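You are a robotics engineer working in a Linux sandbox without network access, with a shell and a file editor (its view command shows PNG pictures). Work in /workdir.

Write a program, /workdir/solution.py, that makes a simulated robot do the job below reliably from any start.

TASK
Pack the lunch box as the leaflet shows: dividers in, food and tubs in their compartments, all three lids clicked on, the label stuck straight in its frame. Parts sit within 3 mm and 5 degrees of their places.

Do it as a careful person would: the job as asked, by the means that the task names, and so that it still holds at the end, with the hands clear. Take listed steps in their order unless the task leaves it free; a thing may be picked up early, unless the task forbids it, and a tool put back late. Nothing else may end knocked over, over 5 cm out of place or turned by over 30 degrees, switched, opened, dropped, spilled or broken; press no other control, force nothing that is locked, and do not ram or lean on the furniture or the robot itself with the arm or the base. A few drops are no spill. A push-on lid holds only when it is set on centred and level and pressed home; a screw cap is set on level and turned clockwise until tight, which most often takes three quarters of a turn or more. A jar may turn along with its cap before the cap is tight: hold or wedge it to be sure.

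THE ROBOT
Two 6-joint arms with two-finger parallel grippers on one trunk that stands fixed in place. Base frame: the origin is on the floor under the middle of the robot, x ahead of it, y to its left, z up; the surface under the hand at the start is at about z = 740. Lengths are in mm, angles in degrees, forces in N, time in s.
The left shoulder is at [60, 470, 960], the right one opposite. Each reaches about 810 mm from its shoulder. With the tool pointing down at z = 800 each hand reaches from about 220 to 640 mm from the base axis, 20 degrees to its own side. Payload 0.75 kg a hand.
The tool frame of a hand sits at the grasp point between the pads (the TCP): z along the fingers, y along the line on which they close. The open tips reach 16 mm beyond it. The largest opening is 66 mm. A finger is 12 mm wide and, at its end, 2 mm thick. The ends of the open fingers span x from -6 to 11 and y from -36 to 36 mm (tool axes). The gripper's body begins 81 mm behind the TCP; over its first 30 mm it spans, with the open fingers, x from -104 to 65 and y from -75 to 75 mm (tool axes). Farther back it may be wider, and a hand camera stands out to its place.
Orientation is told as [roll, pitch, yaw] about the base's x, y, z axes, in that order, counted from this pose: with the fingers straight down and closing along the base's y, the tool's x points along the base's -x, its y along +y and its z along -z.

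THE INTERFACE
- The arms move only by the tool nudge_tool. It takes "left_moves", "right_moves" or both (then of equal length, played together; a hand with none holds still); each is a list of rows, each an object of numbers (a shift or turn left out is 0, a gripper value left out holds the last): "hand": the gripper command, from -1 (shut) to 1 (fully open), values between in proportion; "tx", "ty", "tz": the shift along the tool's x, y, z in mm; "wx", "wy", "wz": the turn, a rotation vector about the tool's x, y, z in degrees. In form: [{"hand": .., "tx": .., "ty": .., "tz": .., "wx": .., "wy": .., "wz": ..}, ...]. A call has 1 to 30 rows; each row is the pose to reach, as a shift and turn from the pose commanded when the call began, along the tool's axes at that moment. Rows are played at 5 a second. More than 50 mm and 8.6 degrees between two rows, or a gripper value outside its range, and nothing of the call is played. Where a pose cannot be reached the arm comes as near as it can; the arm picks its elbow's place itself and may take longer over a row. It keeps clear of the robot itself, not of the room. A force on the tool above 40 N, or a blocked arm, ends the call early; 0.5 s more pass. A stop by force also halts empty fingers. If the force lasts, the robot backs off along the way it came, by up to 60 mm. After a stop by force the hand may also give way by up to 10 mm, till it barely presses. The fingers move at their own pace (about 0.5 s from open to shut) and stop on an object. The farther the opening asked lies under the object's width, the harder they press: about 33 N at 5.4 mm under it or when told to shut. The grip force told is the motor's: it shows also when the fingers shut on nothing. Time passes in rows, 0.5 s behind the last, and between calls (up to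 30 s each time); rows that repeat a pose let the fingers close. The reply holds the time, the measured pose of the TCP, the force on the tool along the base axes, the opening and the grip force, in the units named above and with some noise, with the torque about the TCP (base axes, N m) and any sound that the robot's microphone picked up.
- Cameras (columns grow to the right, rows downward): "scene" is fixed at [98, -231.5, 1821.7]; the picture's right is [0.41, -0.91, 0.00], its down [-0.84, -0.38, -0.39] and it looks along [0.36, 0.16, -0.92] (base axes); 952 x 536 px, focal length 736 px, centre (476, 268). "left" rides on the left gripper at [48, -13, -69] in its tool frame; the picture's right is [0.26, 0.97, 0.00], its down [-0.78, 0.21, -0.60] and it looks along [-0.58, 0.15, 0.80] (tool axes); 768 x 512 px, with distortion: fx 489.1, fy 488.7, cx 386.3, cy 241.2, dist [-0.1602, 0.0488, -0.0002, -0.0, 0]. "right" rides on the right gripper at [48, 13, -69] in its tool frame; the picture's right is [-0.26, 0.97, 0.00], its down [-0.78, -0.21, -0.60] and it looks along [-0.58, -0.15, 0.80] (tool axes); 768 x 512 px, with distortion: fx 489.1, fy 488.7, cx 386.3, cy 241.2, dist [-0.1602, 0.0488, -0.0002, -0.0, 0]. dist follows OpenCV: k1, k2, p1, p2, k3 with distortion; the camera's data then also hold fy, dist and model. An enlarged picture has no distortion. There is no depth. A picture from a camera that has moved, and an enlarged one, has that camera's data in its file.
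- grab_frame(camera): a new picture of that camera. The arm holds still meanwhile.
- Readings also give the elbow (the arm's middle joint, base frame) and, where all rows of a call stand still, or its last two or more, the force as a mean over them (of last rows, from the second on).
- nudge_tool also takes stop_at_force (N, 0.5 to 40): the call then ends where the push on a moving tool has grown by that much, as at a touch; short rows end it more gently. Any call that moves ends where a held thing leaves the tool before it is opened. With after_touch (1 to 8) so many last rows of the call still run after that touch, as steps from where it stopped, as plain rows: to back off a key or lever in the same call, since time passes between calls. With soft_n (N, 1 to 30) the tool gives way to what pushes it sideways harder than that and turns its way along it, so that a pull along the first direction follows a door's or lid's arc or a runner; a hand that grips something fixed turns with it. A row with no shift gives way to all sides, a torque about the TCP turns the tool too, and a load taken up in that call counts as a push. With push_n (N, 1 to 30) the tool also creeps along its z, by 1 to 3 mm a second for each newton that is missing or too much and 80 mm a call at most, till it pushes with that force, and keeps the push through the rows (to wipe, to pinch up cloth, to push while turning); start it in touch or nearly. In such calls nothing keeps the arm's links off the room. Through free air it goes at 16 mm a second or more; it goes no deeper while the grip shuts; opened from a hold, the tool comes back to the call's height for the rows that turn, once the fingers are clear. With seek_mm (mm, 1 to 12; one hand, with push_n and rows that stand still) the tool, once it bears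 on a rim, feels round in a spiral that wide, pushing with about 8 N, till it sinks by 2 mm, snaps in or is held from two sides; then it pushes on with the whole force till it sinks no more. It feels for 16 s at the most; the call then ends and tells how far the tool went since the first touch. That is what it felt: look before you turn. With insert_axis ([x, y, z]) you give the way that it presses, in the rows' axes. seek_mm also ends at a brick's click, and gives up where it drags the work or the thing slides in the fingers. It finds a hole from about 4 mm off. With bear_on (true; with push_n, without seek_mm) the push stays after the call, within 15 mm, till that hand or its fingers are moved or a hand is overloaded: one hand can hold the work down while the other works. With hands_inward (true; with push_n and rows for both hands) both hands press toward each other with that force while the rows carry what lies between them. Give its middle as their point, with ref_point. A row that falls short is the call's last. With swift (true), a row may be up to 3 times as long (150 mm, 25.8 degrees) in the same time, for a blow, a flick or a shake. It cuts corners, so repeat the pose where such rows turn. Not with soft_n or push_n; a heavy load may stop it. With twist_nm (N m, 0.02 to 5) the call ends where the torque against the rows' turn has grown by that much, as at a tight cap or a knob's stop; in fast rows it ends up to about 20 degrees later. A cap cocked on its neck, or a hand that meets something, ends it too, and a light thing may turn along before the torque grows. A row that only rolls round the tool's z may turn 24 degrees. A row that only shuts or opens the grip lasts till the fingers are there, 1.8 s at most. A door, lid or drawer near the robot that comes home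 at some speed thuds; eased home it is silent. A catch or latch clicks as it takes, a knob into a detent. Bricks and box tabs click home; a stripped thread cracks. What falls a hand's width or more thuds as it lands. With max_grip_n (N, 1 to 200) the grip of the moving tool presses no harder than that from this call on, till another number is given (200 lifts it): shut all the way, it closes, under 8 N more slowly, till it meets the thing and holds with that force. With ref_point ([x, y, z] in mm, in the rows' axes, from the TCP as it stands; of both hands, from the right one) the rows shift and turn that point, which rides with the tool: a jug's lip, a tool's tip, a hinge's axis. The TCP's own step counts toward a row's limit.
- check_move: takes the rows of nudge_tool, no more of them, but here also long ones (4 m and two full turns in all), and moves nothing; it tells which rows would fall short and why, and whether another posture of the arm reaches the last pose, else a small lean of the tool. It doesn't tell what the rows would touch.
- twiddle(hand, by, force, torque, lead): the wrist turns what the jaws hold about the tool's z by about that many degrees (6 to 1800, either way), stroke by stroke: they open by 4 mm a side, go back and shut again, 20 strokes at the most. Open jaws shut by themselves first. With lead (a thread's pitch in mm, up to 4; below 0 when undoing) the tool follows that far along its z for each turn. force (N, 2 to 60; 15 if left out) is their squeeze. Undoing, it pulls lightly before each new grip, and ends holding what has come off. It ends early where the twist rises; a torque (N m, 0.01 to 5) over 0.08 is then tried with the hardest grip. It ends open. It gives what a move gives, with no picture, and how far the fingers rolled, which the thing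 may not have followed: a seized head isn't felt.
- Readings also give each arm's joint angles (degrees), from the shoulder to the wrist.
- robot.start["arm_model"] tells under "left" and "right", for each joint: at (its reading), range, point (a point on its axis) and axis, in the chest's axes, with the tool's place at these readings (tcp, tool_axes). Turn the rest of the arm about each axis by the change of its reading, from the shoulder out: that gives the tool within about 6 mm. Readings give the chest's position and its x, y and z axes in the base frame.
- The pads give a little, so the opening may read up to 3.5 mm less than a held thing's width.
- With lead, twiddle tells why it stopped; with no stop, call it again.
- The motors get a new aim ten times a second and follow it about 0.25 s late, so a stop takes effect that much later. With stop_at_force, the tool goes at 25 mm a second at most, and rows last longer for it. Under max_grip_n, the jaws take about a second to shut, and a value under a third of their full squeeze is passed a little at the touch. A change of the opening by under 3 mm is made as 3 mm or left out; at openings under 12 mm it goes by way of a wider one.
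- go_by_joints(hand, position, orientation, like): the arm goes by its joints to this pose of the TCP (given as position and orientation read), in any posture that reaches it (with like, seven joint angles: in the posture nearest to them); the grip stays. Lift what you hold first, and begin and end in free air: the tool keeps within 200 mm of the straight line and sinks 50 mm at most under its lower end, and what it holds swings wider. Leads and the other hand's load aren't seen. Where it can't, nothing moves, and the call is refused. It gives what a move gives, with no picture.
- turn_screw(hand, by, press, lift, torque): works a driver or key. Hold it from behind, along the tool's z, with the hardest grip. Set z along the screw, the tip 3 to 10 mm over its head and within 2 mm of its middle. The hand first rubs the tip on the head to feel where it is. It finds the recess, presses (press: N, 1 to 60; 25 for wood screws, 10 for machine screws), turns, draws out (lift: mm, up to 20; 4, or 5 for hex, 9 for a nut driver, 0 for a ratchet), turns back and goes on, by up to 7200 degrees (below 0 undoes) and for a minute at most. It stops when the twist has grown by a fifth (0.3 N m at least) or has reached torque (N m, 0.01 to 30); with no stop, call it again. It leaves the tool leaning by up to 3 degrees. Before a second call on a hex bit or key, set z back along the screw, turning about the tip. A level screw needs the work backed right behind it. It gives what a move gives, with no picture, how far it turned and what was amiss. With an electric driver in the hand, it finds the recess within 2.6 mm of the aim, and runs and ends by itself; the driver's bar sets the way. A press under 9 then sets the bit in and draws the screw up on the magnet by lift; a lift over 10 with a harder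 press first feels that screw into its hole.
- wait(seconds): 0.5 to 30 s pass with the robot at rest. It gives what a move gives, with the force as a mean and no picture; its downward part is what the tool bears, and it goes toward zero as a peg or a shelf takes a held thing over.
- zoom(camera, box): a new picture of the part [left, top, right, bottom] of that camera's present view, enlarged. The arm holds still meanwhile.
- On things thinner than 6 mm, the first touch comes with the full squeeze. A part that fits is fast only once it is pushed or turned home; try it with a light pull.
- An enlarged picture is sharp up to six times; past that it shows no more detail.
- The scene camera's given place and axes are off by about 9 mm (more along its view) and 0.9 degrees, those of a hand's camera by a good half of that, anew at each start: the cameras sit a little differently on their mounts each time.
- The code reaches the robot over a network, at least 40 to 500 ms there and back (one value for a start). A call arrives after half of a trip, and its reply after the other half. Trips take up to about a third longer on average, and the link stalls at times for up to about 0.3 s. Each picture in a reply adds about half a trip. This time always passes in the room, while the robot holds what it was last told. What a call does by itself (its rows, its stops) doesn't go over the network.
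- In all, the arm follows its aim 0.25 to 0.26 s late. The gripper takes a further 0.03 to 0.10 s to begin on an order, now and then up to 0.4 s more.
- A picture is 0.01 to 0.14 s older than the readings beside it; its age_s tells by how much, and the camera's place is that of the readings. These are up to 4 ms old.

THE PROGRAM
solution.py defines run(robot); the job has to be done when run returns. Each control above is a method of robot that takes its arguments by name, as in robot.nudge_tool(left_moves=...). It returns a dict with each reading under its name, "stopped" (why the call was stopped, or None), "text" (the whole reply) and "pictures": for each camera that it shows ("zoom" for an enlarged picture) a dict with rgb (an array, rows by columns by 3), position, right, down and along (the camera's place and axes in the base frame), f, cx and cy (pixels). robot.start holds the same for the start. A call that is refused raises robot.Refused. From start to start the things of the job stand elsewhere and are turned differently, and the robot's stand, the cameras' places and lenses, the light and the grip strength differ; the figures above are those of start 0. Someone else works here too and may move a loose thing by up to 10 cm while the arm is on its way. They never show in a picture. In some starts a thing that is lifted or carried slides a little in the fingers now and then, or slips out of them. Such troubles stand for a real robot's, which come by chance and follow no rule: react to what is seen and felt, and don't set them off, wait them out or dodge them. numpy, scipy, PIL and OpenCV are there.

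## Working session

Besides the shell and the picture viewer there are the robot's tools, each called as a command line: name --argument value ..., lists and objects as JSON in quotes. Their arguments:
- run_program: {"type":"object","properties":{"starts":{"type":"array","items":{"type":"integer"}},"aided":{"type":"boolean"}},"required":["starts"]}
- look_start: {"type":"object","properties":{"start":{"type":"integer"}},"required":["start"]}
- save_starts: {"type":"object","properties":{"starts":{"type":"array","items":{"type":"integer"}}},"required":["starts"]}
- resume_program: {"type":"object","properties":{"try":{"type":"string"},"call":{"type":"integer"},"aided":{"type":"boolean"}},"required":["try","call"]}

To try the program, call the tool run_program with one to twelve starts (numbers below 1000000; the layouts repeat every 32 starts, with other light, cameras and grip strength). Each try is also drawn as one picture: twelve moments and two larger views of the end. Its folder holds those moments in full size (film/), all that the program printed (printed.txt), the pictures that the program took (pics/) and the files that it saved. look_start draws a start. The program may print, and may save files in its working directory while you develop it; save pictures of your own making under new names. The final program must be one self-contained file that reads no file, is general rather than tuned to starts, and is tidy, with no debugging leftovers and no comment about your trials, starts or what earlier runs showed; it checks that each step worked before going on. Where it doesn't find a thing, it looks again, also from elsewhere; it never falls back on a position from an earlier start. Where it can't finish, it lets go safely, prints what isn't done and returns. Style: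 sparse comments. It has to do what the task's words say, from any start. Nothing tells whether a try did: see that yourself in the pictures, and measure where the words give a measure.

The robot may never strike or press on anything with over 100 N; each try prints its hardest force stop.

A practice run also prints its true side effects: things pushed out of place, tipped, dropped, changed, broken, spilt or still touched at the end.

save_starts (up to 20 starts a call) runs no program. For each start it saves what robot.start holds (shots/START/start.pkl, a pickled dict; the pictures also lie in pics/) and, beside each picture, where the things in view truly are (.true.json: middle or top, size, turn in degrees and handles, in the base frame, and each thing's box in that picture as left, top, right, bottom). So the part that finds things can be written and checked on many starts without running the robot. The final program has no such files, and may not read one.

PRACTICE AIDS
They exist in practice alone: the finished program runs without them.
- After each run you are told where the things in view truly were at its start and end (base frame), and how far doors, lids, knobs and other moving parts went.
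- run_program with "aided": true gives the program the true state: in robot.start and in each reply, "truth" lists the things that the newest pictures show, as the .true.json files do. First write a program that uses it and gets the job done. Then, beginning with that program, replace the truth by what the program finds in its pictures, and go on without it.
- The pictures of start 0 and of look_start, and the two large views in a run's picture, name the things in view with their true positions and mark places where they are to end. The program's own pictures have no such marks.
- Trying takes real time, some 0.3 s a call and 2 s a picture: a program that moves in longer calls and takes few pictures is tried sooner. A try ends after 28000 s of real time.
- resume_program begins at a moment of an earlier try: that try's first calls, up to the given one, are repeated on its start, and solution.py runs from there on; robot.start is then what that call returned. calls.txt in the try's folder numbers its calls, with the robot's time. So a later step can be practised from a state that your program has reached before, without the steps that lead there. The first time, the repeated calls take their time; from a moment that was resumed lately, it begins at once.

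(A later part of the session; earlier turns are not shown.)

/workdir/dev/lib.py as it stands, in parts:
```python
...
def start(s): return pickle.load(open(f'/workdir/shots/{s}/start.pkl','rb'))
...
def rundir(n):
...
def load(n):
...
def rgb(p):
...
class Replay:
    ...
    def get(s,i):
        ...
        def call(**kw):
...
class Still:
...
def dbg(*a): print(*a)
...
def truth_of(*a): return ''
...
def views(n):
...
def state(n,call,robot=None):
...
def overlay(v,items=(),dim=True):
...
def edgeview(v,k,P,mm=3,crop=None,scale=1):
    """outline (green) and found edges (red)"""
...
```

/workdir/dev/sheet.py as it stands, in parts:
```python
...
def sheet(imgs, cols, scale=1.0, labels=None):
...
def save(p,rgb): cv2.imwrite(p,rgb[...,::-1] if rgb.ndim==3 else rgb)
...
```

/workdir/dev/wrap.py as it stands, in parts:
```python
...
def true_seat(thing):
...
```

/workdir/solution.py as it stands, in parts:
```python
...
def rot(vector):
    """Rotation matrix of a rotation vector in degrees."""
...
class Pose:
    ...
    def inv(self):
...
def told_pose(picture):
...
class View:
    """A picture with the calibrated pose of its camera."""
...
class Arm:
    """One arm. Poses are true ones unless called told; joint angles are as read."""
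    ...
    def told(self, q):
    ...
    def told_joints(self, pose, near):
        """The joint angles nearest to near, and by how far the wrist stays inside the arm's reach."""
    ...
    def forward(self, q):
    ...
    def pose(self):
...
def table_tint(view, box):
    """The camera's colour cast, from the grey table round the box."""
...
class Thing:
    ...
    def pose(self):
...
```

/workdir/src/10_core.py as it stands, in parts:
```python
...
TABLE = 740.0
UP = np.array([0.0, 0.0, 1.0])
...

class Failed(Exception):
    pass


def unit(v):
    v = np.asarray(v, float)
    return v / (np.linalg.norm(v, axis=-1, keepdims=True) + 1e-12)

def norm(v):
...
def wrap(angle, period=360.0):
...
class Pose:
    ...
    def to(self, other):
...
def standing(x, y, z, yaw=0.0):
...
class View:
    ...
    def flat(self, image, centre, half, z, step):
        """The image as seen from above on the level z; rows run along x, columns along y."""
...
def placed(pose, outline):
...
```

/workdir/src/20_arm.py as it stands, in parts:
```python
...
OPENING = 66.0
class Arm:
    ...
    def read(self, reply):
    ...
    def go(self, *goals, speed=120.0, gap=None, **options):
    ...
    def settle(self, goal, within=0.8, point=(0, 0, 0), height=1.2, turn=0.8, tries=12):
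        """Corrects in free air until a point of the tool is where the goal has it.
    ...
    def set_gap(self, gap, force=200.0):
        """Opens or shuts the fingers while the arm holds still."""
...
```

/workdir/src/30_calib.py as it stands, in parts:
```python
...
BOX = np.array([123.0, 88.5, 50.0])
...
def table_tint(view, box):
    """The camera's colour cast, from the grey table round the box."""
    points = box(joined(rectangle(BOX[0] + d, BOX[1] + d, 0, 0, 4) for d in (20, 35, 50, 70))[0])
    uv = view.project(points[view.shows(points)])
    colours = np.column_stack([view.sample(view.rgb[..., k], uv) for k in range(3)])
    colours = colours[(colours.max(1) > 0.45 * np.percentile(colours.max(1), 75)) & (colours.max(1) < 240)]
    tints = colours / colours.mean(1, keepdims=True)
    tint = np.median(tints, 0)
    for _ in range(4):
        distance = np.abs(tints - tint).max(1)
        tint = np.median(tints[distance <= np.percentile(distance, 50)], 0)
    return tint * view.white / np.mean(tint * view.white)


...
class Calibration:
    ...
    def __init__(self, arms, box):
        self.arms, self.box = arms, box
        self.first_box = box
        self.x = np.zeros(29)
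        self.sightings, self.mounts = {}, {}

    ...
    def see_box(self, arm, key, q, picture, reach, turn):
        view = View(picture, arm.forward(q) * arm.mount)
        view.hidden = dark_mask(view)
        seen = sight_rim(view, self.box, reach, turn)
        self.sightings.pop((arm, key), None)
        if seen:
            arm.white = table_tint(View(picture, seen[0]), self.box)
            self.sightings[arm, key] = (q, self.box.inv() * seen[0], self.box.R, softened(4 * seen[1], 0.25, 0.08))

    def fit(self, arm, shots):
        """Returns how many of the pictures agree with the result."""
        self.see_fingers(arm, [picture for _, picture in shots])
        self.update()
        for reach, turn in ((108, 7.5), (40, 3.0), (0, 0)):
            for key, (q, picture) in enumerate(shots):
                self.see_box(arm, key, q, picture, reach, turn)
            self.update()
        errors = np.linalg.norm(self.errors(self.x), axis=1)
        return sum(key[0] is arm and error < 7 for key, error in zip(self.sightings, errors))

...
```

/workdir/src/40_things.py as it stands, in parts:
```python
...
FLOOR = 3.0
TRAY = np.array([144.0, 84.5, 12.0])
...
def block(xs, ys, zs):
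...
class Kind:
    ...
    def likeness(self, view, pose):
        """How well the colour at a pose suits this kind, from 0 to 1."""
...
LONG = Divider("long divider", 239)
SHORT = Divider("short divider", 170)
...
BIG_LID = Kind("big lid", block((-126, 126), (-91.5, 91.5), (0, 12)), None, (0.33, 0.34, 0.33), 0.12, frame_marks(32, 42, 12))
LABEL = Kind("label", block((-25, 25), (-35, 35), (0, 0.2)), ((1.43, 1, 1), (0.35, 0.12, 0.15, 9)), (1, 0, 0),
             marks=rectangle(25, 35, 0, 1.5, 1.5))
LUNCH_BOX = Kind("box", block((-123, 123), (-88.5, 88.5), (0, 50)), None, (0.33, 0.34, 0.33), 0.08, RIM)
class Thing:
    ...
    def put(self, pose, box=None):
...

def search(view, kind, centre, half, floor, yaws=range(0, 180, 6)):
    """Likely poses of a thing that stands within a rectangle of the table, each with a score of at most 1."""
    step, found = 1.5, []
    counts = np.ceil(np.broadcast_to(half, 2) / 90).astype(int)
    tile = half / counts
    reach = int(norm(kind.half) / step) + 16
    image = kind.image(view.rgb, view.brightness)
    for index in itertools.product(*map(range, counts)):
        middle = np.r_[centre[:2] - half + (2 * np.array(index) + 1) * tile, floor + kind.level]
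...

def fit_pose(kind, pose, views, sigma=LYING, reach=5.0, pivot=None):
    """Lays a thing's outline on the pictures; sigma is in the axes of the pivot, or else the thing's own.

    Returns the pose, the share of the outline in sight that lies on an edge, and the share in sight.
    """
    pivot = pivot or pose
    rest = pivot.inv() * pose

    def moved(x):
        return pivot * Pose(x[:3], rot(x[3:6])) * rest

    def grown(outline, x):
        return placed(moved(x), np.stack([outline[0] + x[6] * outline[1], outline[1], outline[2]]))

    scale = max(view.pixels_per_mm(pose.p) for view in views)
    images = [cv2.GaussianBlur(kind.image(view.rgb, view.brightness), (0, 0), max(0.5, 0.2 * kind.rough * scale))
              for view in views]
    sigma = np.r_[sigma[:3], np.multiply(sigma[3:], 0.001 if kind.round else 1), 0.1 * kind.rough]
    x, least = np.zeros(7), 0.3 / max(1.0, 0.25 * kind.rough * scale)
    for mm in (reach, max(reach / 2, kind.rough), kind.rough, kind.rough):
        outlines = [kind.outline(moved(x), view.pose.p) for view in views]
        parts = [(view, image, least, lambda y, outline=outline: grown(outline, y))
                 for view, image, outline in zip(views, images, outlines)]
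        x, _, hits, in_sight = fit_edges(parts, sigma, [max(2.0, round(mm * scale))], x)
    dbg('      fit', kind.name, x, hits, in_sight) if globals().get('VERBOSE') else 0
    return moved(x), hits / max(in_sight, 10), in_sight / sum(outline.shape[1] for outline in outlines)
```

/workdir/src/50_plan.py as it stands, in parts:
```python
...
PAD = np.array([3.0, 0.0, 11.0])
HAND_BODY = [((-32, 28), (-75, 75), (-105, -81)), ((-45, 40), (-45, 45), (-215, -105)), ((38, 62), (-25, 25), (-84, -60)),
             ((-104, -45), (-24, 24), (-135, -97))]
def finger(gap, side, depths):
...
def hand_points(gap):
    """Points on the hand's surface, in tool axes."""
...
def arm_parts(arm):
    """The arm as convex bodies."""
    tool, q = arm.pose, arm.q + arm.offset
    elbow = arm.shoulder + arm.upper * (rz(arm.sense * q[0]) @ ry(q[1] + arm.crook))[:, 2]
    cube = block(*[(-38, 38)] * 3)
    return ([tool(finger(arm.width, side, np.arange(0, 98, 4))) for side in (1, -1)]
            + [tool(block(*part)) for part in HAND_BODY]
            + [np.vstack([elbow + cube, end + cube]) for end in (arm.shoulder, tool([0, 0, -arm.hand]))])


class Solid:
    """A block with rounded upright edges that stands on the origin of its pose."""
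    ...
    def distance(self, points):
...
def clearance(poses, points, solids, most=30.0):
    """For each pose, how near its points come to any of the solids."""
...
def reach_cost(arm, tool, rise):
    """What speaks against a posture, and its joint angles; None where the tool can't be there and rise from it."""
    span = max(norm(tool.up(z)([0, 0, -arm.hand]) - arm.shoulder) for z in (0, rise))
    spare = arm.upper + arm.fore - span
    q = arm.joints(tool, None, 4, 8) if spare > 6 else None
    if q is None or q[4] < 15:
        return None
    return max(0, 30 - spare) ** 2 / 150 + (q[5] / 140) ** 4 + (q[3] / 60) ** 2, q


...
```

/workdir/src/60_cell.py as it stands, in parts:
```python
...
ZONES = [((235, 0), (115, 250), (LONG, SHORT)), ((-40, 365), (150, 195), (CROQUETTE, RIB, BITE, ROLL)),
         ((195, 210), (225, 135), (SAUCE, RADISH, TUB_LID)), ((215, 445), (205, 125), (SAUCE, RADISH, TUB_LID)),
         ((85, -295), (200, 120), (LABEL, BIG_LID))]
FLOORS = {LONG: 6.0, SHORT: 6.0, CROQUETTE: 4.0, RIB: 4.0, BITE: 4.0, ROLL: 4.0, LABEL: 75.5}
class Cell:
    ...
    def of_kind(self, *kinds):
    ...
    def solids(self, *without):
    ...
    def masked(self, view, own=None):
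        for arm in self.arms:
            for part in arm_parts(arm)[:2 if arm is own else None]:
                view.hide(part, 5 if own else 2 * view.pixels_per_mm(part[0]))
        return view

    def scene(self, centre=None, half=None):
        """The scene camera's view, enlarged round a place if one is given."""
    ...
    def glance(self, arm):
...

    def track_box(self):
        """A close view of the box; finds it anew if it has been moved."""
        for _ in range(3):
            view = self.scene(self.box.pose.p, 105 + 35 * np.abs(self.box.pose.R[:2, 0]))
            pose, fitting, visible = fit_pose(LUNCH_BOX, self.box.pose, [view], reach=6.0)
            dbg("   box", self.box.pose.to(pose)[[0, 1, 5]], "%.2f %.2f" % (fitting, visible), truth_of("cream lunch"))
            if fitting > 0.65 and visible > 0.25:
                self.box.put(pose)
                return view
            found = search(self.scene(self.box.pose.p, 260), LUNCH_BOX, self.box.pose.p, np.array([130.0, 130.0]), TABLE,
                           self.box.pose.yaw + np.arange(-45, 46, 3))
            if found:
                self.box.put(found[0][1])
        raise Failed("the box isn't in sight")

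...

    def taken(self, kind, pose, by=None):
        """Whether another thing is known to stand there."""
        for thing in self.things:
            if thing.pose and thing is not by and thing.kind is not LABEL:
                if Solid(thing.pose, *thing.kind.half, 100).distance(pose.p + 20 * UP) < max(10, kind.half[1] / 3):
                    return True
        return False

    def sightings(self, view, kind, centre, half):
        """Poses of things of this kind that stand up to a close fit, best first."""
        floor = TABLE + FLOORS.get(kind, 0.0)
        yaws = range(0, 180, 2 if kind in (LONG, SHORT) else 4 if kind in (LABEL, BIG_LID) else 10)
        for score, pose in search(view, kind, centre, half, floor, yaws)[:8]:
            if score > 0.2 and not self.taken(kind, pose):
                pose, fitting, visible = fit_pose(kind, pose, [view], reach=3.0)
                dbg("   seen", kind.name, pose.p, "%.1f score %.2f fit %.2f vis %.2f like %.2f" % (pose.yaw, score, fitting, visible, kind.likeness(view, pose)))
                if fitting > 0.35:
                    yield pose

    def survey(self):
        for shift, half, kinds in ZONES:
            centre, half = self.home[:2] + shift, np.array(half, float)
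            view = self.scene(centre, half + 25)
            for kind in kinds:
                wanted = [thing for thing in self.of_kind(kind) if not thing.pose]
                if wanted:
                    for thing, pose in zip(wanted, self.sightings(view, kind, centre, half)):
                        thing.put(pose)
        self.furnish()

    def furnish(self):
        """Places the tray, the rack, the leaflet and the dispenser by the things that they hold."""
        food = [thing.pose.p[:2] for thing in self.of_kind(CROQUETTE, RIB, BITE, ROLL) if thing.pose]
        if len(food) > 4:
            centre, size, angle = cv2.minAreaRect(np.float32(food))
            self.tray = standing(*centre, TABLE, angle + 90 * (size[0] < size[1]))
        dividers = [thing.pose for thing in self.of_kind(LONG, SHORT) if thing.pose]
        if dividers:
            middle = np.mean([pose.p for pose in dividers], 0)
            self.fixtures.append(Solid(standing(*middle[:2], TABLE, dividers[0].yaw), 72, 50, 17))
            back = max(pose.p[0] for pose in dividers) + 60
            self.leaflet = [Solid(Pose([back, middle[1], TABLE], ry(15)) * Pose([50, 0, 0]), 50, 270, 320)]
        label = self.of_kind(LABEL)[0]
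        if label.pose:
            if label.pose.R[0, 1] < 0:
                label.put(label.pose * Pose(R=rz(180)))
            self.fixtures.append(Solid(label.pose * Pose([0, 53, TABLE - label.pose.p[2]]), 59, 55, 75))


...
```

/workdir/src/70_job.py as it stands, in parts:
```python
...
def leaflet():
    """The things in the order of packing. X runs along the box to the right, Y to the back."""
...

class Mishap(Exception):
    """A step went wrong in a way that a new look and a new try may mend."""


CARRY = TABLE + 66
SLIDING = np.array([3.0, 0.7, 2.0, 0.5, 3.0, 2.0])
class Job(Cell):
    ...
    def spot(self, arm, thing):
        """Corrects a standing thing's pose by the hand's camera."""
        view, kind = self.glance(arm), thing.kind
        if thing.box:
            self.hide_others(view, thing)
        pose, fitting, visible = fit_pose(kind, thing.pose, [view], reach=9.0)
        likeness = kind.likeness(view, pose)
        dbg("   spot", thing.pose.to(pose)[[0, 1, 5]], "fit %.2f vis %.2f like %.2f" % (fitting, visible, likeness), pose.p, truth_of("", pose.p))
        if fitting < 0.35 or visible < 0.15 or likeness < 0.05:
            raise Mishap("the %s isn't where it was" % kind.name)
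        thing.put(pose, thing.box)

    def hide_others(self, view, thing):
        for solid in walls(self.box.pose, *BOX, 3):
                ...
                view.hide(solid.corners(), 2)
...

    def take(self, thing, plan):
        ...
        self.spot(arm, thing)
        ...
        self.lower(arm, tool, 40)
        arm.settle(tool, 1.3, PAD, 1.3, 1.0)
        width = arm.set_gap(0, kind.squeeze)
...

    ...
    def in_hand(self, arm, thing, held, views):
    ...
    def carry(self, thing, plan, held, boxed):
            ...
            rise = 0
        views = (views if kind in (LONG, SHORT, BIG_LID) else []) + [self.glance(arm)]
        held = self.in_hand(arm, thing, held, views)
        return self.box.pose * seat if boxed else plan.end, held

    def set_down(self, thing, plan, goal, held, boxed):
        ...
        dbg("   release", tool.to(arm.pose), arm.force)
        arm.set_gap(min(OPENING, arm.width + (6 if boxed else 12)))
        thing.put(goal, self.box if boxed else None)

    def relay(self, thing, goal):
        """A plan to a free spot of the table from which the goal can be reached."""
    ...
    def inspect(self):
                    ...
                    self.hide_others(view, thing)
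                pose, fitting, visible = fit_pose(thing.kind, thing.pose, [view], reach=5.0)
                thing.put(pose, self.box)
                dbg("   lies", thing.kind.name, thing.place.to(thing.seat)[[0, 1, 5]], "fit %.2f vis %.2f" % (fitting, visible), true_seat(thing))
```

resume_program --try "runs/012_start2" --call 65 --aided true

```text
start 2: the program ran to its end; ended at 272 s after 46 calls; force stops 0; side effects: lb short2 is still touched; picture: runs/013_start2/film.png
truly, at the start (base frame, mm): cream lunch box middle [348.0, -179.0, 765.0], turned -86.0 degrees; long divider middle [564.0, -134.0, 766.0], turned -89.0 degrees; short divider middle [494.0, -136.0, 766.0], turned -89.0 degrees; short divider middle [529.0, -135.0, 766.0], turned -89.0 degrees; small croquette middle [323.0, 278.0, 759.0], turned -85.0 degrees; glazed rib middle [332.0, 178.0, 758.0], turned -85.0 degrees; rice roll slice middle [340.0, 83.0, 755.0], turned -85.0 degrees; rice roll slice middle [264.0, 77.0, 755.0], turned -85.0 degrees; chicken bite middle [245.0, 276.0, 758.0], turned -85.0 degrees; chicken bite middle [251.0, 209.0, 758.0], turned -85.0 degrees; chicken bite middle [256.0, 142.0, 758.0], turned -85.0 degrees; radish tub middle [486.0, 236.0, 755.0], turned 91.0 degrees; sauce tub middle [589.0, 236.0, 755.0], turned -17.0 degrees; lunch box label middle [482.0, -386.0, 815.0], turned -101.0 degrees; round tub lid middle [452.0, 28.0, 745.0], turned -165.0 degrees; round tub lid middle [547.0, 131.0, 745.0], turned 150.0 degrees
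truly, at the end (base frame, mm): cream lunch box middle [352.0, -179.0, 765.0], turned -86.0 degrees; long divider middle [352.0, -178.0, 764.0], turned -86.0 degrees; short divider middle [493.0, -136.0, 766.0], turned -89.0 degrees; short divider middle [346.0, -140.0, 824.0], turned -176.0 degrees; small croquette middle [323.0, 278.0, 759.0], turned -85.0 degrees; glazed rib middle [332.0, 178.0, 758.0], turned -85.0 degrees; rice roll slice middle [340.0, 83.0, 755.0], turned -85.0 degrees; rice roll slice middle [264.0, 77.0, 755.0], turned -85.0 degrees; chicken bite middle [245.0, 276.0, 758.0], turned -85.0 degrees; chicken bite middle [251.0, 209.0, 758.0], turned -85.0 degrees; chicken bite middle [256.0, 142.0, 758.0], turned -85.0 degrees; radish tub middle [486.0, 236.0, 755.0], turned 91.0 degrees; sauce tub middle [589.0, 236.0, 755.0], turned -17.0 degrees; lunch box label middle [482.0, -386.0, 815.0], turned -101.0 degrees; round tub lid middle [452.0, 28.0, 745.0], turned -165.0 degrees; round tub lid middle [547.0, 131.0, 745.0], turned 150.0 degrees
            ~~~~~~~~~~^^^^^^^^^^^^^^^^^^^^^^^^^^
  File "solution.py", line 1361, in carry
    views = [self.track_box()] if boxed else []
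             ~~~~~~~~~~~~~~^^
  File "solution.py", line 1186, in track_box
    raise Failed("the box isn't in sight")
<run_path>.Failed: the box isn't in sight
```

```bash
cd /workdir; grep -v seen runs/013_start2/dev.txt | cut -c1-240 | head -50; cat > dev/see.py <<'E'
exec(open('/workdir/dev/lib.py').read())
# see.py run scale cols call...
V=views(sys.argv[1]); calls=[int(a) for a in sys.argv[4:]] or list(V)
print(list(V))
save('v/a.png',sheet([overlay(V[k]) for k in calls],int(sys.argv[3]),float(sys.argv[2]),calls))
E
python3 - <<'E'
exec(open('/workdir/dev/lib.py').read())
print(list(views(13))); print(sorted(os.listdir('/workdir/runs/013_start2/pics'))[:12])
E
```

```text
== checkpoint 72 t 199.2
[72] long divider right boxed cost 3.0 lean 10 [ 351.55 -178.17  743.  ] [ 26.58  58.28  48.23  11.08  71.16 -65.52] [ 35.51  24.28 115.88  16.21  37.11 -67.38]
[74]    spot [-0.11 -0.01 -0.05] fit 0.94 vis 0.58 like 0.44 [ 566.57 -132.25  746.  ] [([564.0, -134.0, 766.0], -89.0, 0)]
[76]       lower [-4.13 -1.71 -7.98 -0.88  1.19  0.35] [-9.5 -3.8  2.7]
[81]    grip [-1.39 -0.37 -3.7  -0.09 -0.3   0.04] width 2.3 force 33.0
[83]    box [-0.06 -0.    0.05] 0.99 0.68 [([348.0, -179.0, 765.0], -86.0, 0)]
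[84]    in hand [-1.62 -0.2   0.11  0.02  0.63  0.41] fit 0.99 vis 0.19 [ 353.3  -177.49  803.52] 93.4 1.1 [([350.0, -179.0, 823.0], -87.0, 1)]
[87]       lower [ 1.62  1.62  1.64  0.48 -0.52  0.22] [-0.7  0.4  2.3]
[88]       lower [-0.7  -0.3  -0.63 -0.12  0.06  0.05] [ 0.1 -0.3  1.3]
[89]       lower [-1.55 -0.83  0.4  -0.12  0.17  0.2 ] [-0.8  0.6  1.9]
[90]       lower [-1.99 -1.06 -1.53 -0.32  0.66 -0.19] [-4.1 -2.   2.6]
[91]       lower [ 0.03  0.28  2.16  0.1  -0.01 -0.29] [-2.1 -0.9 10.3]
[92]    release [ 1.59  1.79  1.81  0.5  -0.49 -0.18] [-2.8 -2.5 18.6]
[96]    box [-0.66  0.23  0.14] 0.70 1.00 [([352.0, -179.0, 765.0], -86.0, 0)]
[96]    lies long divider [  -0.28    4.52 -179.95] fit 0.93 vis 1.00 ('true', array([-1. ,  0.1,  1. ]), 0, 0)
== checkpoint 96 t 243.9
[96] short divider right boxed cost 1.9 lean 0 [ 347.9  -138.05  743.  ] [ 32.92  56.54  51.18   1.43  74.03 -56.03] [ 50.22  31.22 101.71   1.43  48.83  48.92]
[98]    spot [-0.89 -0.02 -0.24] fit 0.97 vis 0.44 like 0.69 [ 530.88 -133.24  746.  ] [([528.0, -135.0, 766.0], -89.0, 0)]
[100]       lower [ 0.88 -0.65 -2.86 -0.32  0.19 -0.39] [0.7 0.  2.6]
[104]    grip [-0.23  0.55  0.62 -0.32  0.28 -0.3 ] width 1.8 force 33.0
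[106]    box [ 2.05 -1.05  1.22] 0.51 0.43 [([352.0, -179.0, 765.0], -86.0, 0)]
[108]    box [-0.15  4.13 -0.88] 0.57 0.63 [([352.0, -179.0, 765.0], -86.0, 0)]
[110]    box [-0.17  4.44 -0.88] 0.54 0.64 [([352.0, -179.0, 765.0], -86.0, 0)]
Traceback (most recent call last):
  File "solution.py", line 1515, in run
    _R[0] = _Log(robot); _run(_R[0])
                         ~~~~^^^^^^^
  File "solution.py", line 1458, in run
    while not c.move(t): pass
              ~~~~~~^^^
  File "solution.py", line 1430, in move
    self.set_down(thing, plan, *self.carry(thing, plan, held, boxed), boxed)
                                ~~~~~~~~~~^^^^^^^^^^^^^^^^^^^^^^^^^^
  File "solution.py", line 1361, in carry
    views = [self.track_box()] if boxed else []
             ~~~~~~~~~~~~~~^^
  File "solution.py", line 1186, in track_box
    raise Failed("the box isn't in sight")
<run_path>.Failed: the box isn't in sight
real 129 s, cpu 20 s, sim 265.2
[67, 68, 69, 70, 71, 74, 83, 84, 96, 98, 106, 107, 108, 109, 110, 111]
['089_zoom.json', '089_zoom.png', '090_zoom.json', '090_zoom.png', '092_zoom.json', '092_zoom.png', '093_zoom.json', '093_zoom.png', '094_zoom.json', '094_zoom.png', '098_right.json', '098_right.png']
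```

```bash
cd /workdir; cat > /tmp/a.py <<'E'
exec(open('/workdir/dev/lib.py').read())
V=views(13); c=state(13,96)
print(load(13)[0][2].keys())
save('v/a.png',sheet([edgeview(V[96],LUNCH_BOX,c.box.pose,6,crop=760),overlay(V[106],[(LUNCH_BOX,c.box.pose)])[:,100:860],overlay(V[74],[(LONG,state(13,72).things[0].pose)]),overlay(V[84])],2))
E
python3 /tmp/a.py
```

```text
dict_keys(['stopped', 'text', 'time_s', 'left_position', 'left_orientation', 'left_ft_force', 'left_ft_torque', 'left_width', 'left_finger_force', 'left_joint angles', 'left_elbow', 'right_position', 'right_orientation', 'right_ft_force', 'right_ft_torque', 'right_width', 'right_finger_force', 'right_joint angles', 'right_elbow', "left joints allow a turn about the tool's z of", 'chest position', 'chest axes', 'truth', 'pictures', 'arm_model'])
```

View /workdir/v/a.png

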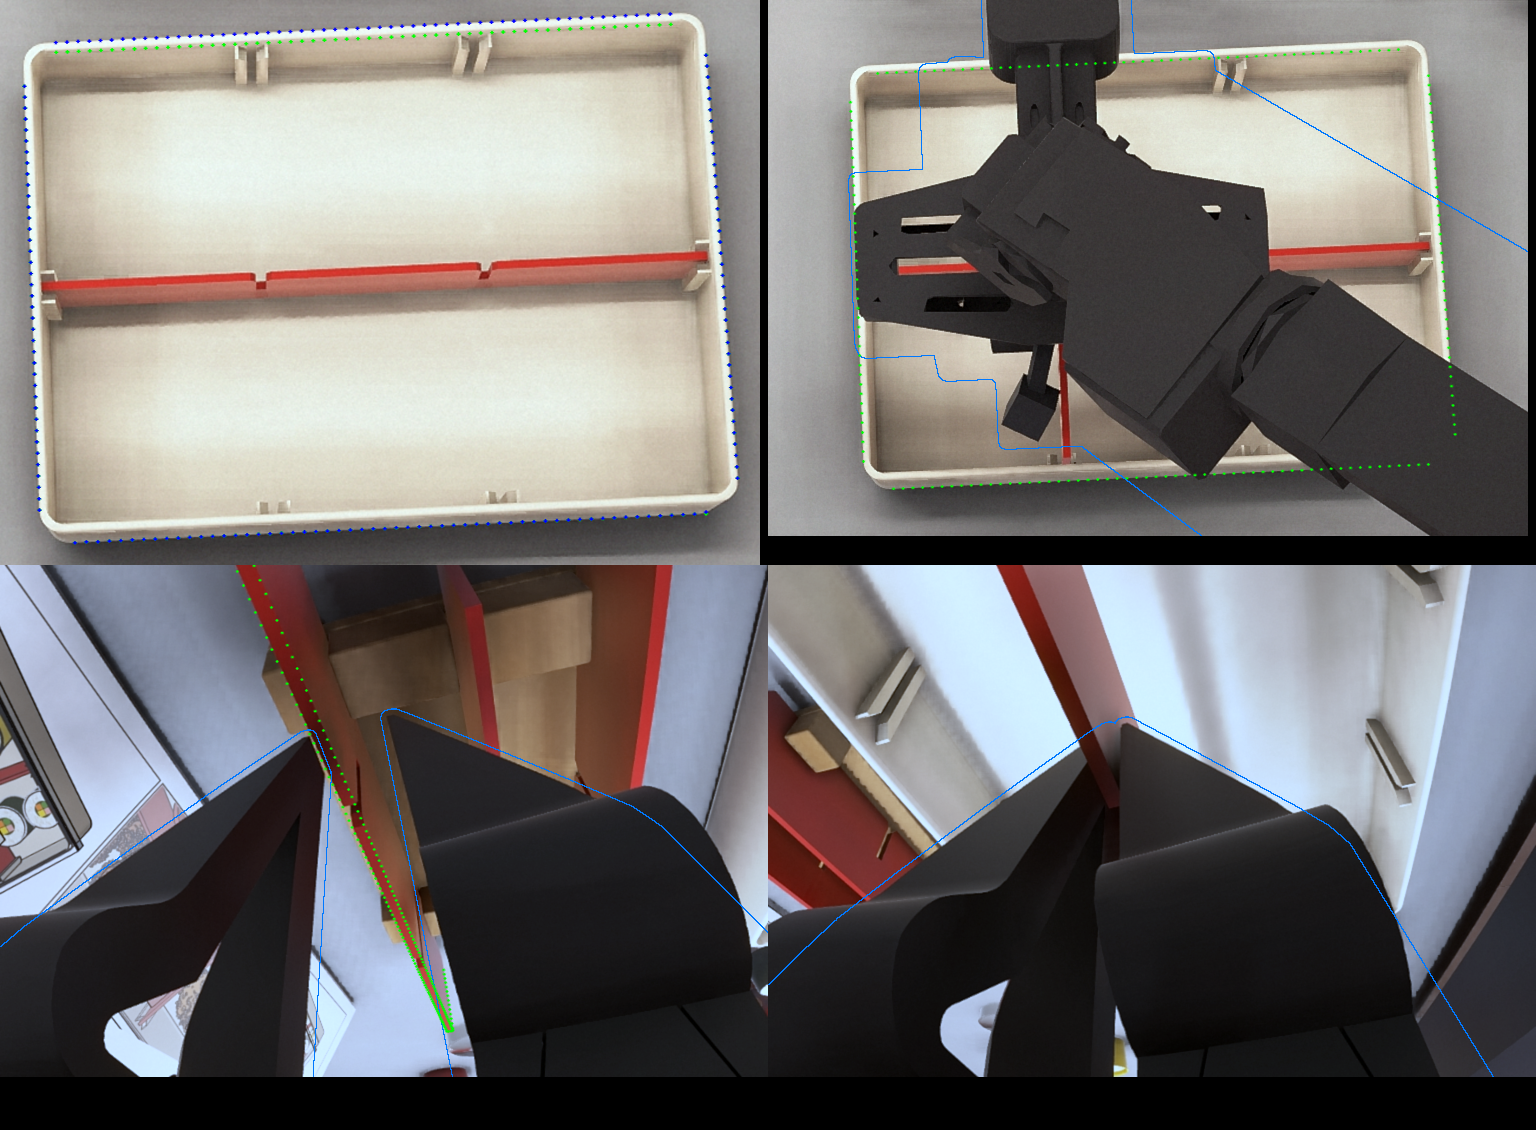

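```bash
cd /workdir; cat > dev/servo_log.py <<'E'
exec(open('/workdir/dev/lib.py').read())
# servo_log.py run side first last: joint change commanded and made, per call
L=load(sys.argv[1]); side=sys.argv[2]; src=open(rundir(sys.argv[1])+'/solution.py').read()
first=int(src.split('\n_CALL=')[1].split()[0]) if '\n_CALL=' in src else 0
st=dict(L[0][2]); a=Arm(Still(start(2)),side); a.read(st); cmd=a.told(a.q)
for i,(n,k,r) in enumerate(L):
    if side+'_position' not in r: continue
    q0=a.q.copy(); a.read(r)
    if side+'_moves' in k and int(sys.argv[3])<=i+first<=int(sys.argv[4]):
        row=k[side+'_moves'][-1]; step=Pose([row.get(c,0) for c in('tx','ty','tz')],rot([row.get(c,0) for c in('wx','wy','wz')]))
        dq=a.told_joints(a.told(q0)*step,q0)[0]-q0
        print(i+first,len(k[side+'_moves']),'t',r['time_s'],'cmd',dq,'made',a.q-q0,'d',a.pose.p-a.told(q0).p,'F',a.force,'w',a.width)
E
python3 dev/servo_log.py 13 right 72 104 | cut -c1-230
cat > /tmp/a.py <<'E'
exec(open('/workdir/dev/lib.py').read())
L=load('012_start2'); c=state('012_start2',65)
for i,(n,k,r) in enumerate(L):
    if n=='grab_frame' and k['camera']!='scene':
        a=c.right if k['camera']=='right' else c.left; p=rgb(r['pictures'][a.side]); q=a.told_joints(told_pose(p)*a.told_mount.inv(),np.zeros(6))[0]
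        v=View(p,a.forward(q)*a.mount); print(i,a.side,table_tint(v,c.box.pose),round(v.brightness),end=' ; ')
print(c.right.white,c.right.play,c.left.play)
E
python3 /tmp/a.py
```

```text
72 10 t 199.2 cmd [40.7  -1.31 -0.05 -0.18  0.55 -0.5 ] made [39.49 -1.01 -0.32 -0.69  0.43 -0.83] d [ 85.4 125.7   5.7] F [ 3.2 -1.7  2.3] w 66.0
73 22 t 204.7 cmd [ 40.27  79.47 -60.45  11.83 -19.9  -67.02] made [ 40.33  79.61 -59.95  11.32 -19.62 -66.38] d [ 280.8  334.1 -267.8] F [-10.1  -4.4   1.3] w 16.8
75 4 t 207.2 cmd [ 1.7   2.46 -4.66 -0.14  1.54  2.86] made [ 1.84  2.49 -4.63 -0.22  1.35  2.25] d [ 0.9 20.4 -1.5] F [-10.3  -6.    1.5] w 16.8
76 4 t 209.0 cmd [-0.78  1.76  1.36  0.25 -3.11 -1.31] made [-0.14  2.41 -0.1  -0.02 -1.83 -0.62] d [  0.6  -1.7 -23.8] F [-9.5 -3.8  2.7] w 16.8
77 1 t 210.2 cmd [ 0.38 -1.63  0.18 -0.18 -0.46  0.38] made [-0.04 -0.63  1.11  0.03 -1.68 -0.06] d [2.4 0.5 0.9] F [12.   5.9 -2.8] w 16.8
78 1 t 211.4 cmd [-0.04 -0.25 -0.61  0.03  0.48 -0.06] made [ 0.   -0.18 -0.16  0.06  0.76 -0.05] d [-1.3 -0.2  2.6] F [ 0.4  0.5 -3.6] w 16.8
79 1 t 212.5 cmd [ 0.   -0.11 -0.57  0.06 -0.31 -0.05] made [-0.01 -0.22 -0.39  0.14 -0.25  0.03] d [3.  1.8 4.3] F [ 0.6 -0.2 -4.1] w 16.8
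80 1 t 213.8 cmd [-0.01  0.56  0.94  0.14 -0.25  0.03] made [ 0.01 -0.2   0.83 -0.05 -0.82  0.01] d [-0.5 -0.5 -2.2] F [ 9.7  5.1 -2.3] w 16.8
81 1 t 215.2 cmd [ 0. -0.  0. -0.  0.  0.] made [ 0.02  0.02  0.25 -0.04 -0.14 -0.01] d [-0.8 -0.3 -1.5] F [ 4.5  2.  -0.1] w 2.3
82 20 t 220.2 cmd [  9.27 -41.67  65.6    2.8  -24.78   2.05] made [  8.78 -41.94  65.4    2.68 -24.97   1.56] d [-211.2  -43.9   56.8] F [ 4.9  3.2 -2.4] w 2.3
85 3 t 223.2 cmd [-1.21  2.52  0.38  1.37 -1.34 -3.08] made [-0.57  1.32  0.42  0.96 -1.28 -2.14] d [ 0.8 -2.3 -9.9] F [1.2 1.7 2.1] w 2.3
86 1 t 224.4 cmd [ 0.32  0.21 -0.52  0.29  0.47  0.48] made [-0.01  0.14  0.12  0.35  0.17 -0.11] d [-1.8 -0.2 -1.3] F [-2.3 -1.3  1.2] w 2.3
87 3 t 226.0 cmd [ 0.08  1.35  0.37  0.4  -1.95 -1.24] made [ 0.01  1.36 -0.03  0.85 -1.77 -1.26] d [ 2.3  2.6 -8.3] F [-0.7  0.4  2.3] w 2.3
88 4 t 227.8 cmd [ 0.02  1.29  0.93  0.29 -1.23 -0.23] made [ 0.06  1.42  0.4   0.05 -1.04  0.01] d [ -2.3  -1.9 -10.9] F [ 0.1 -0.3  1.3] w 2.3
89 3 t 229.4 cmd [-0.3   1.5   0.23  0.63 -1.72 -0.82] made [-0.03  1.3   0.39  0.62 -1.51 -0.9 ] d [-0.8 -0.5 -9.7] F [-0.8  0.6  1.9] w 2.3
90 4 t 231.2 cmd [-0.06  1.53 -0.29  0.6  -1.68 -0.67] made [-0.04  1.85 -0.04  0.63 -1.29 -0.36] d [ -0.4  -0.2 -11.8] F [-4.1 -2.   2.6] w 2.3
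91 3 t 232.8 cmd [ 0.1   1.42  0.52  0.64 -1.86 -0.92] made [ 0.02  0.98  0.16  0.65 -1.89 -0.73] d [ 2.1  1.3 -6.7] F [-2.1 -0.9 10.3] w 2.3
92 4 t 234.5 cmd [-0.03  0.78 -0.01  0.27 -0.71 -0.49] made [ 0.02  0.1  -0.01  0.39 -0.66 -0.53] d [ 1.6  1.5 -0.4] F [-2.8 -2.5 18.6] w 2.3
93 1 t 235.8 cmd [ 0.22 -1.44 -0.43 -0.06  0.35  0.54] made [ 0.03 -0.03  0.   -0.17  0.07  0.08] d [-0.2 -0.2  0.1] F [-1.7 -1.3  0.4] w 2.3
94 1 t 237.5 cmd [ 0.  0.  0. -0.  0.  0.] made [-0.05 -0.   -0.03 -0.1  -0.07 -0.35] d [ 0.7 -0.2  0.1] F [-2.9 -1.1  0.5] w 8.5
95 27 t 243.9 cmd [-50.2  -49.62  -4.15 -18.02  56.39  70.24] made [-51.41 -49.67  -2.91 -16.64  56.12  68.73] d [ -76.9 -309.2  286.1] F [ 1.1  0.9 -2.4] w 8.5
97 22 t 250.1 cmd [ 49.27  77.47 -59.24   1.4  -16.39 -56.37] made [ 48.36  77.81 -59.79  -0.19 -15.83 -55.43] d [ 251.5  355.8 -254.8] F [-9.1 -5.7  1.6] w 16.6
99 3 t 252.3 cmd [ 1.18  1.96 -3.05  0.22  1.24  2.13] made [ 0.97  2.43 -4.04  0.27  1.92  1.04] d [-0.  12.3 -3.6] F [-9.5 -6.3  0.9] w 16.6
100 5 t 254.3 cmd [ 0.06  1.7   2.37  0.07 -3.98  0.11] made [ 0.09  1.97  1.15 -0.02 -3.59  0.61] d [  0.5   1.2 -25.5] F [0.7 0.  2.6] w 16.6
101 1 t 255.4 cmd [ 0.09 -1.43  0.35 -0.17  0.4  -0.18] made [ 0.01 -0.04  0.89  0.1  -0.18 -0.03] d [-3.4 -1.7 -3.9] F [ 8.7  6.  -2.9] w 16.6
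102 1 t 256.6 cmd [ 0.13 -0.66 -0.75  0.11 -0.19 -0.03] made [ 0.12 -0.16 -1.02 -0.05  0.6   0.04] d [2.5 2.8 6.6] F [ 0.7 -0.5 -3. ] w 16.6
103 1 t 257.8 cmd [-0.46  1.35 -0.48 -0.06  0.59  0.04] made [ 0.03 -0.02 -0.11  0.    0.12  0.03] d [0.  0.3 0.7] F [-0.5  0.1 -0.1] w 16.6
104 1 t 259.2 cmd [-0. -0.  0.  0.  0. -0.] made [-0.01 -0.09  0.15  0.   -0.07 -0.01] d [-0.2 -0.2  0.1] F [-2.7 -1.7  1.1] w 1.8
10 right [1.19 1.   0.81] 247 ; 13 right [1.09 0.98 0.92] 240 ; 16 right [1.2 1.  0.8] 230 ; 19 right [1.08 0.98 0.93] 247 ; 23 right [1.1  0.98 0.92] 240 ; 26 right [1.17 1.   0.83] 241 ; 29 right [1.2 1.  0.8] 248 ; 37 left [1.06 0.98 0.96] 155 ; 40 left [1.06 0.98 0.96] 181 ; 43 left [1.05 0.99 0.96] 166 ; 46 left [1.12 1.01 0.87] 166 ; 49 left [1.05 0.99 0.96] 175 ; 52 left [1.14 1.   0.86] 226 ; 55 left [1.06 0.98 0.96] 177 ; [1.2 1.  0.8] [0.32 0.7  0.43 0.14 0.19 0.38] [0.27 0.85 0.71 0.14 0.32 0.4 ]
```

```bash
cd /workdir; python3 - <<'E'
p='/workdir/src/40_things.py'; s=open(p).read()
i=s.index("def search(view"); j=s.index("def fit_pose(")
s=s[:i]+'''def search(view, kind, centre, half, floor, yaw=0.0, turn=90.0):
    """Likely poses of a thing that stands within a rectangle of the table, each with a score of at most 1."""
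    step, found, eye = 1.5, [], view.pose.p
    half = np.broadcast_to(half, 2)
    counts = np.ceil(half / 90).astype(int)
    tile = half / counts
    reach = int(norm(kind.half) / step) + 16
    yaws = [0] if kind.round else yaw + np.linspace(-turn, turn, 2 * int(turn * kind.half.max() / kind.rough / 130) + 3)
    image = kind.image(view.rgb, view.brightness)
    for index in itertools.product(*map(range, counts)):
        middle = np.r_[centre[:2] - half + (2 * np.array(index) + 1) * tile, floor + kind.level]
        top, seen, grid = view.flat(image, middle[:2], tile + reach * step, middle[2], step)
        seen = np.float32(cv2.erode(seen.view(np.uint8), np.ones((3, 3))))
        if not seen.any():
            continue
        blur = max(0.8, 0.6 * kind.rough)
        slope = np.stack(np.gradient(cv2.GaussianBlur(top, (0, 0), blur)))
        slope *= seen / (np.hypot(*slope) + 0.2 / blur)
        best, best_yaw = np.zeros(top.shape), np.zeros(top.shape)
        for angle in yaws:
            pose = standing(*middle[:2], floor, angle)
            outline = placed(pose, kind.outline(pose, eye))
            points, beside, ahead = (eye + (p - eye) * (middle[2] - eye[2]) / (p[:, 2:] - eye[2])
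                                     for p in (outline[0], outline[0] + outline[1], outline[0] + outline[2]))
            outward = np.cross(unit(ahead - points), UP)
            outward *= np.sign(((beside - points) * outward).sum(1))[:, None]
            ends = np.abs(outline[1] @ pose.R[:, 0]) > 0.5
            weight = (1 + ends * len(ends) / max(1, ends.sum()) * isinstance(kind, Divider))
            kernel = np.zeros((3, 2 * reach + 1, 2 * reach + 1), np.float32)
            cells = tuple(np.clip(np.round((points - middle)[:, :2] / step).astype(int) + reach, 0, 2 * reach).T)
            for layer, values in zip(kernel, (-outward[:, 0], -outward[:, 1], 1)):
                np.add.at(layer, cells, values * weight / weight.sum())
            score = sum(cv2.filter2D(slope[k], -1, kernel[k]) for k in (0, 1))
            score /= np.sqrt(np.maximum(cv2.filter2D(seen, -1, kernel[2]), 0.2))
            best_yaw[score > best] = angle
            best = np.maximum(best, score)
        peaks = (best == cv2.dilate(best, np.ones((7, 7)))) & (best > 0.15)
        for i, j in np.argwhere(peaks[reach:-reach, reach:-reach]) + reach:
            pose = standing(*grid[i, j, :2], floor, best_yaw[i, j])
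            found.append((best[i, j] * kind.likeness(view, pose) ** 0.5, pose))
    return sorted(found, key=lambda entry: -entry[0])


'''+s[j:]
open(p,'w').write(s)

p='/workdir/src/30_calib.py'; s=open(p).read()
s=s.replace("(colours.max(1) < 240)]","(colours.min(1) < 245)]")
s=s.replace("""            arm.white = table_tint(View(picture, seen[0]), self.box)
""","""            self.tints[arm, key] = table_tint(View(picture, seen[0]), self.box)
""")
s=s.replace("self.sightings, self.mounts = {}, {}","self.sightings, self.mounts, self.tints = {}, {}, {}")
s=s.replace("""        errors = np.linalg.norm(self.errors(self.x), axis=1)
""","""        tints = sorted((tint for key, tint in self.tints.items() if key[0] is arm), key=lambda tint: tint[0] / tint[2])
        arm.white = tints[len(tints) // 3] if tints else arm.white
        errors = np.linalg.norm(self.errors(self.x), axis=1)
""")
open(p,'w').write(s)

p='/workdir/src/50_plan.py'; s=open(p).read()
s=s.replace("return max(0, 30 - spare) ** 2 / 150","return max(0, 30 - spare) ** 2 / 120 + max(0, 70 - spare) / 25")
s=s.replace("""    return ([tool(finger(arm.width, side, np.arange(0, 98, 4))) for side in (1, -1)]
            + [tool(block(*part)) for part in HAND_BODY]""","""    return ([tool(finger(arm.width, side, np.arange(0, 98, 4))) for side in (1, -1)]
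            + [tool(block((-15, 0, 21), side * (arm.width / 2 + np.array([2.5, 16, 31])), (-30, -55, -81))) for side in (1, -1)]
            + [tool(block(*part)) for part in HAND_BODY]""")
open(p,'w').write(s)

p='/workdir/src/60_cell.py'; s=open(p).read()
s=s.replace("[:2 if arm is own else None]","[:4 if arm is own else None]")
i=s.index("    def track_box(self):"); j=s.index("    def furnish(self):")
s=s[:i]+'''    def taken(self, kind, pose, by=None):
        """Whether another thing is known to stand there."""
        others = [thing for thing in self.things if thing.pose and thing is not by and thing.kind is not LABEL
                  and not (thing.box and thing.kind in (LONG, SHORT))]
        return kind is not LUNCH_BOX and any(
            Solid(thing.pose, *thing.kind.half, 100).distance(pose.p + 20 * UP) < max(10, kind.half[1] / 3) for thing in others)

    def sight(self, view, thing, centre, half, floor, yaw=0.0, turn=90.0):
        """The thing's pose within a rectangle of the table, if the view shows it there."""
        kind = thing.kind
        for score, pose in search(view, kind, centre, half, floor, yaw, turn)[:8]:
            if score > 0.22 and not self.taken(kind, pose, thing):
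                pose, fitting, visible = fit_pose(kind, pose, [view], reach=2.5)
                dbg("      sight", kind.name, pose.p, "%.1f score %.2f fit %.2f vis %.2f like %.2f" % (pose.yaw, score, fitting, visible, kind.likeness(view, pose)), truth_of("", pose.p))
                if fitting > 0.3 + 0.3 / kind.rough ** 2 and visible > 0.2:
                    return pose
        return None

    def resight(self, view, thing, reach, turn):
        """Corrects the pose of a thing that stands about where it did. Returns whether it is seen."""
        pose = self.sight(view, thing, thing.pose.p, reach, thing.pose.p[2], thing.pose.yaw, turn)
        if pose:
            thing.put(Pose(pose.p, thing.pose.R) if thing.kind.round else pose, thing.box)
        return bool(pose)

    def track_box(self):
        """A close view of the box; finds it anew if it has been moved."""
        for _ in range(3):
            view = self.scene(self.box.pose.p, 105 + 35 * np.abs(self.box.pose.R[:2, 0]))
            if self.resight(view, self.box, 12, 4):
                return view
            self.resight(self.scene(self.box.pose.p, 260), self.box, 130, 50)
        raise Mishap("the box isn't in sight")

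    def floor_at(self, p):
        for pose, half, floor in ((self.box.pose, BOX, FLOOR), (self.tray, TRAY, 4.0)):
            if pose and (np.abs(pose.inv()(p))[:2] < half[:2]).all():
                return TABLE + floor
        return TABLE

    def survey(self):
        for shift, half, kinds in ZONES:
            centre, half = self.home[:2] + shift, np.array(half, float)
            view = self.scene(centre, half + 25)
            for kind in kinds:
                for thing in self.of_kind(kind):
                    if not thing.pose:
                        thing.put(self.sight(view, thing, centre, half, TABLE + FLOORS.get(kind, 0.0)))
        self.furnish()

'''+s[j:]
open(p,'w').write(s)

p='/workdir/src/10_core.py'; s=open(p).read()
s=s.replace('''class Failed(Exception):
    pass
''','''class Failed(Exception):
    pass


class Mishap(Failed):
    """A step went wrong in a way that a new look and a new try may mend."""
''')
open(p,'w').write(s)

p='/workdir/src/70_job.py'; s=open(p).read()
s=s.replace('''class Mishap(Exception):
    """A step went wrong in a way that a new look and a new try may mend."""


''','')
i=s.index("        pose, fitting, visible = fit_pose(kind, thing.pose, [view], reach=9.0)"); j=s.index("    def hide_others(")
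s=s[:i]+'''        before = thing.pose
        if not self.resight(view, thing, 14, 5 if kind.half[0] > 50 else 15):
            raise Mishap("the %s isn't where it was" % kind.name)
        dbg("   spot", before.to(thing.pose)[[0, 1, 5]])

'''+s[j:]
s=s.replace("arm.settle(tool, 1.3, PAD, 1.3, 1.0)","arm.settle(tool, 1.5, PAD, 3.0 if kind.height > 35 else 1.5, 1.2)")
s=s.replace("""        views = (views if kind in (LONG, SHORT, BIG_LID) else []) + [self.glance(arm)]
        held = self.in_hand(arm, thing, held, views)
        return self.box.pose * seat if boxed else plan.end, held
""","""        if not boxed:
            return plan.end, held
        views = (views if kind in (LONG, SHORT, BIG_LID) else []) + [self.glance(arm)]
        return self.box.pose * seat, self.in_hand(arm, thing, held, views)
""")
s=s.replace("""        arm.set_gap(min(OPENING, arm.width + (6 if boxed else 12)))
""","""        arm.set_gap(self.room_to_open(arm, thing))
""")
s=s.replace("""    def relay(self""","""    def room_to_open(self, arm, thing):
        \"\"\"The opening that leaves the fingers about as far from other things as from the one they let go.\"\"\"
        for play in (9, 7, 5.5, 4, 3):
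            gap = min(OPENING, arm.width + 2 * play)
            if clearance([arm.pose], hand_points(gap), self.solids(thing))[0] > play / 2 - 1:
                break
        return gap

    def relay(self""")
s=s.replace("""                pose, fitting, visible = fit_pose(thing.kind, thing.pose, [view], reach=5.0)
                thing.put(pose, self.box)
                dbg("   lies", thing.kind.name, thing.place.to(thing.seat)[[0, 1, 5]], "fit %.2f vis %.2f" % (fitting, visible), true_seat(thing))
""","""                seen = self.resight(view, thing, 8, 2 if thing.kind.half[0] > 50 else 12)
                dbg("   lies", thing.kind.name, seen, thing.place.to(thing.seat)[[0, 1]], "%.1f" % wrap(thing.seat.yaw - thing.place.yaw, 180), true_seat(thing))
""")
open(p,'w').write(s)
E
cat > /tmp/a.py <<'E'
exec(open('/workdir/dev/lib.py').read())
import time
V=views(13); c=state(13,96)
for k in (96,106,83):
    c.box.put(state(13,72).box.pose); t0=time.time(); print(c.resight(V[k],c.box,12,4),time.time()-t0)
c=state(13,72)
for k,i in ((74,0),(98,1)):
    print(c.resight(V[k],c.things[i],14,5))
for run,cp,k0 in (('012_start25',66,60),):
    V=views(run); c=state(run,cp); c.__class__=Job; c.things=leaflet(); c.fixtures=[]; c.tray=None
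    it=iter(range(k0,k0+5)); c.scene=lambda *a:V[next(it)]
    t0=time.time(); c.survey(); print(time.time()-t0)
E
python3 /tmp/a.py
```

```text
      sight box [ 354.71 -177.66  740.  ] -85.8 score 0.89 fit 1.00 vis 1.00 like 1.00 
True 0.1917123794555664
      sight box [ 354.78 -177.65  740.  ] -85.8 score 0.56 fit 0.99 vis 0.43 like 1.00 
True 0.18606090545654297
      sight box [ 351.49 -178.17  740.  ] -85.9 score 0.71 fit 0.99 vis 0.68 like 1.00 
True 0.18120527267456055
      sight long divider [ 566.93 -143.22  746.  ] 91.8 score 0.26 fit 0.92 vis 0.56 like 0.51 
True
      sight short divider [ 530.56 -121.95  746.  ] 91.6 score 0.33 fit 0.91 vis 0.47 like 0.60 
True
      sight long divider [ 608.84 -145.97  746.  ] -90.3 score 0.63 fit 0.94 vis 1.00 like 0.71 
      sight short divider [ 573.96 -145.94  746.  ] 89.6 score 0.71 fit 0.95 vis 1.00 like 0.70 
      sight short divider [ 538.86 -145.93  746.  ] 89.6 score 0.55 fit 0.94 vis 1.00 like 0.51 
      sight croquette [348.75 321.76 744.  ] 93.1 score 0.76 fit 0.65 vis 1.00 like 0.91 
      sight rib [356.05 225.87 744.  ] -83.5 score 0.69 fit 0.81 vis 1.00 like 0.88 
      sight chicken bite [271.48 322.96 744.  ] -0.0 score 0.79 fit 0.71 vis 1.00 like 0.93 
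      sight chicken bite [279.71 188.97 744.  ] 0.0 score 0.78 fit 0.70 vis 1.00 like 0.87 
      sight chicken bite [275.88 255.82 744.  ] -0.0 score 0.74 fit 0.77 vis 1.00 like 0.86 
      sight rice roll [285.64 125.02 744.  ] -0.0 score 0.73 fit 1.00 vis 1.00 like 0.69 
      sight rice roll [361.6  129.73 744.  ] 0.0 score 0.55 fit 1.00 vis 1.00 like 0.43 
      sight radish tub [517.39 169.19 740.  ] -0.0 score 0.48 fit 0.82 vis 1.00 like 0.97 
      sight tub lid [532.09  24.03 740.  ] -0.0 score 0.53 fit 0.85 vis 1.00 like 0.96 
      sight sauce tub [531.92 298.74 740.  ] -0.0 score 0.78 fit 1.00 vis 1.00 like 0.92 
      sight tub lid [660.43 224.15 740.  ] -0.0 score 0.71 fit 0.85 vis 1.00 like 0.80 
      sight label [ 495.63 -462.24  815.5 ] -55.9 score 0.75 fit 1.00 vis 1.00 like 0.58 
      sight big lid [ 320.57 -455.18  740.  ] -88.3 score 0.67 fit 1.00 vis 1.00 like 1.00 
52.32166838645935
```

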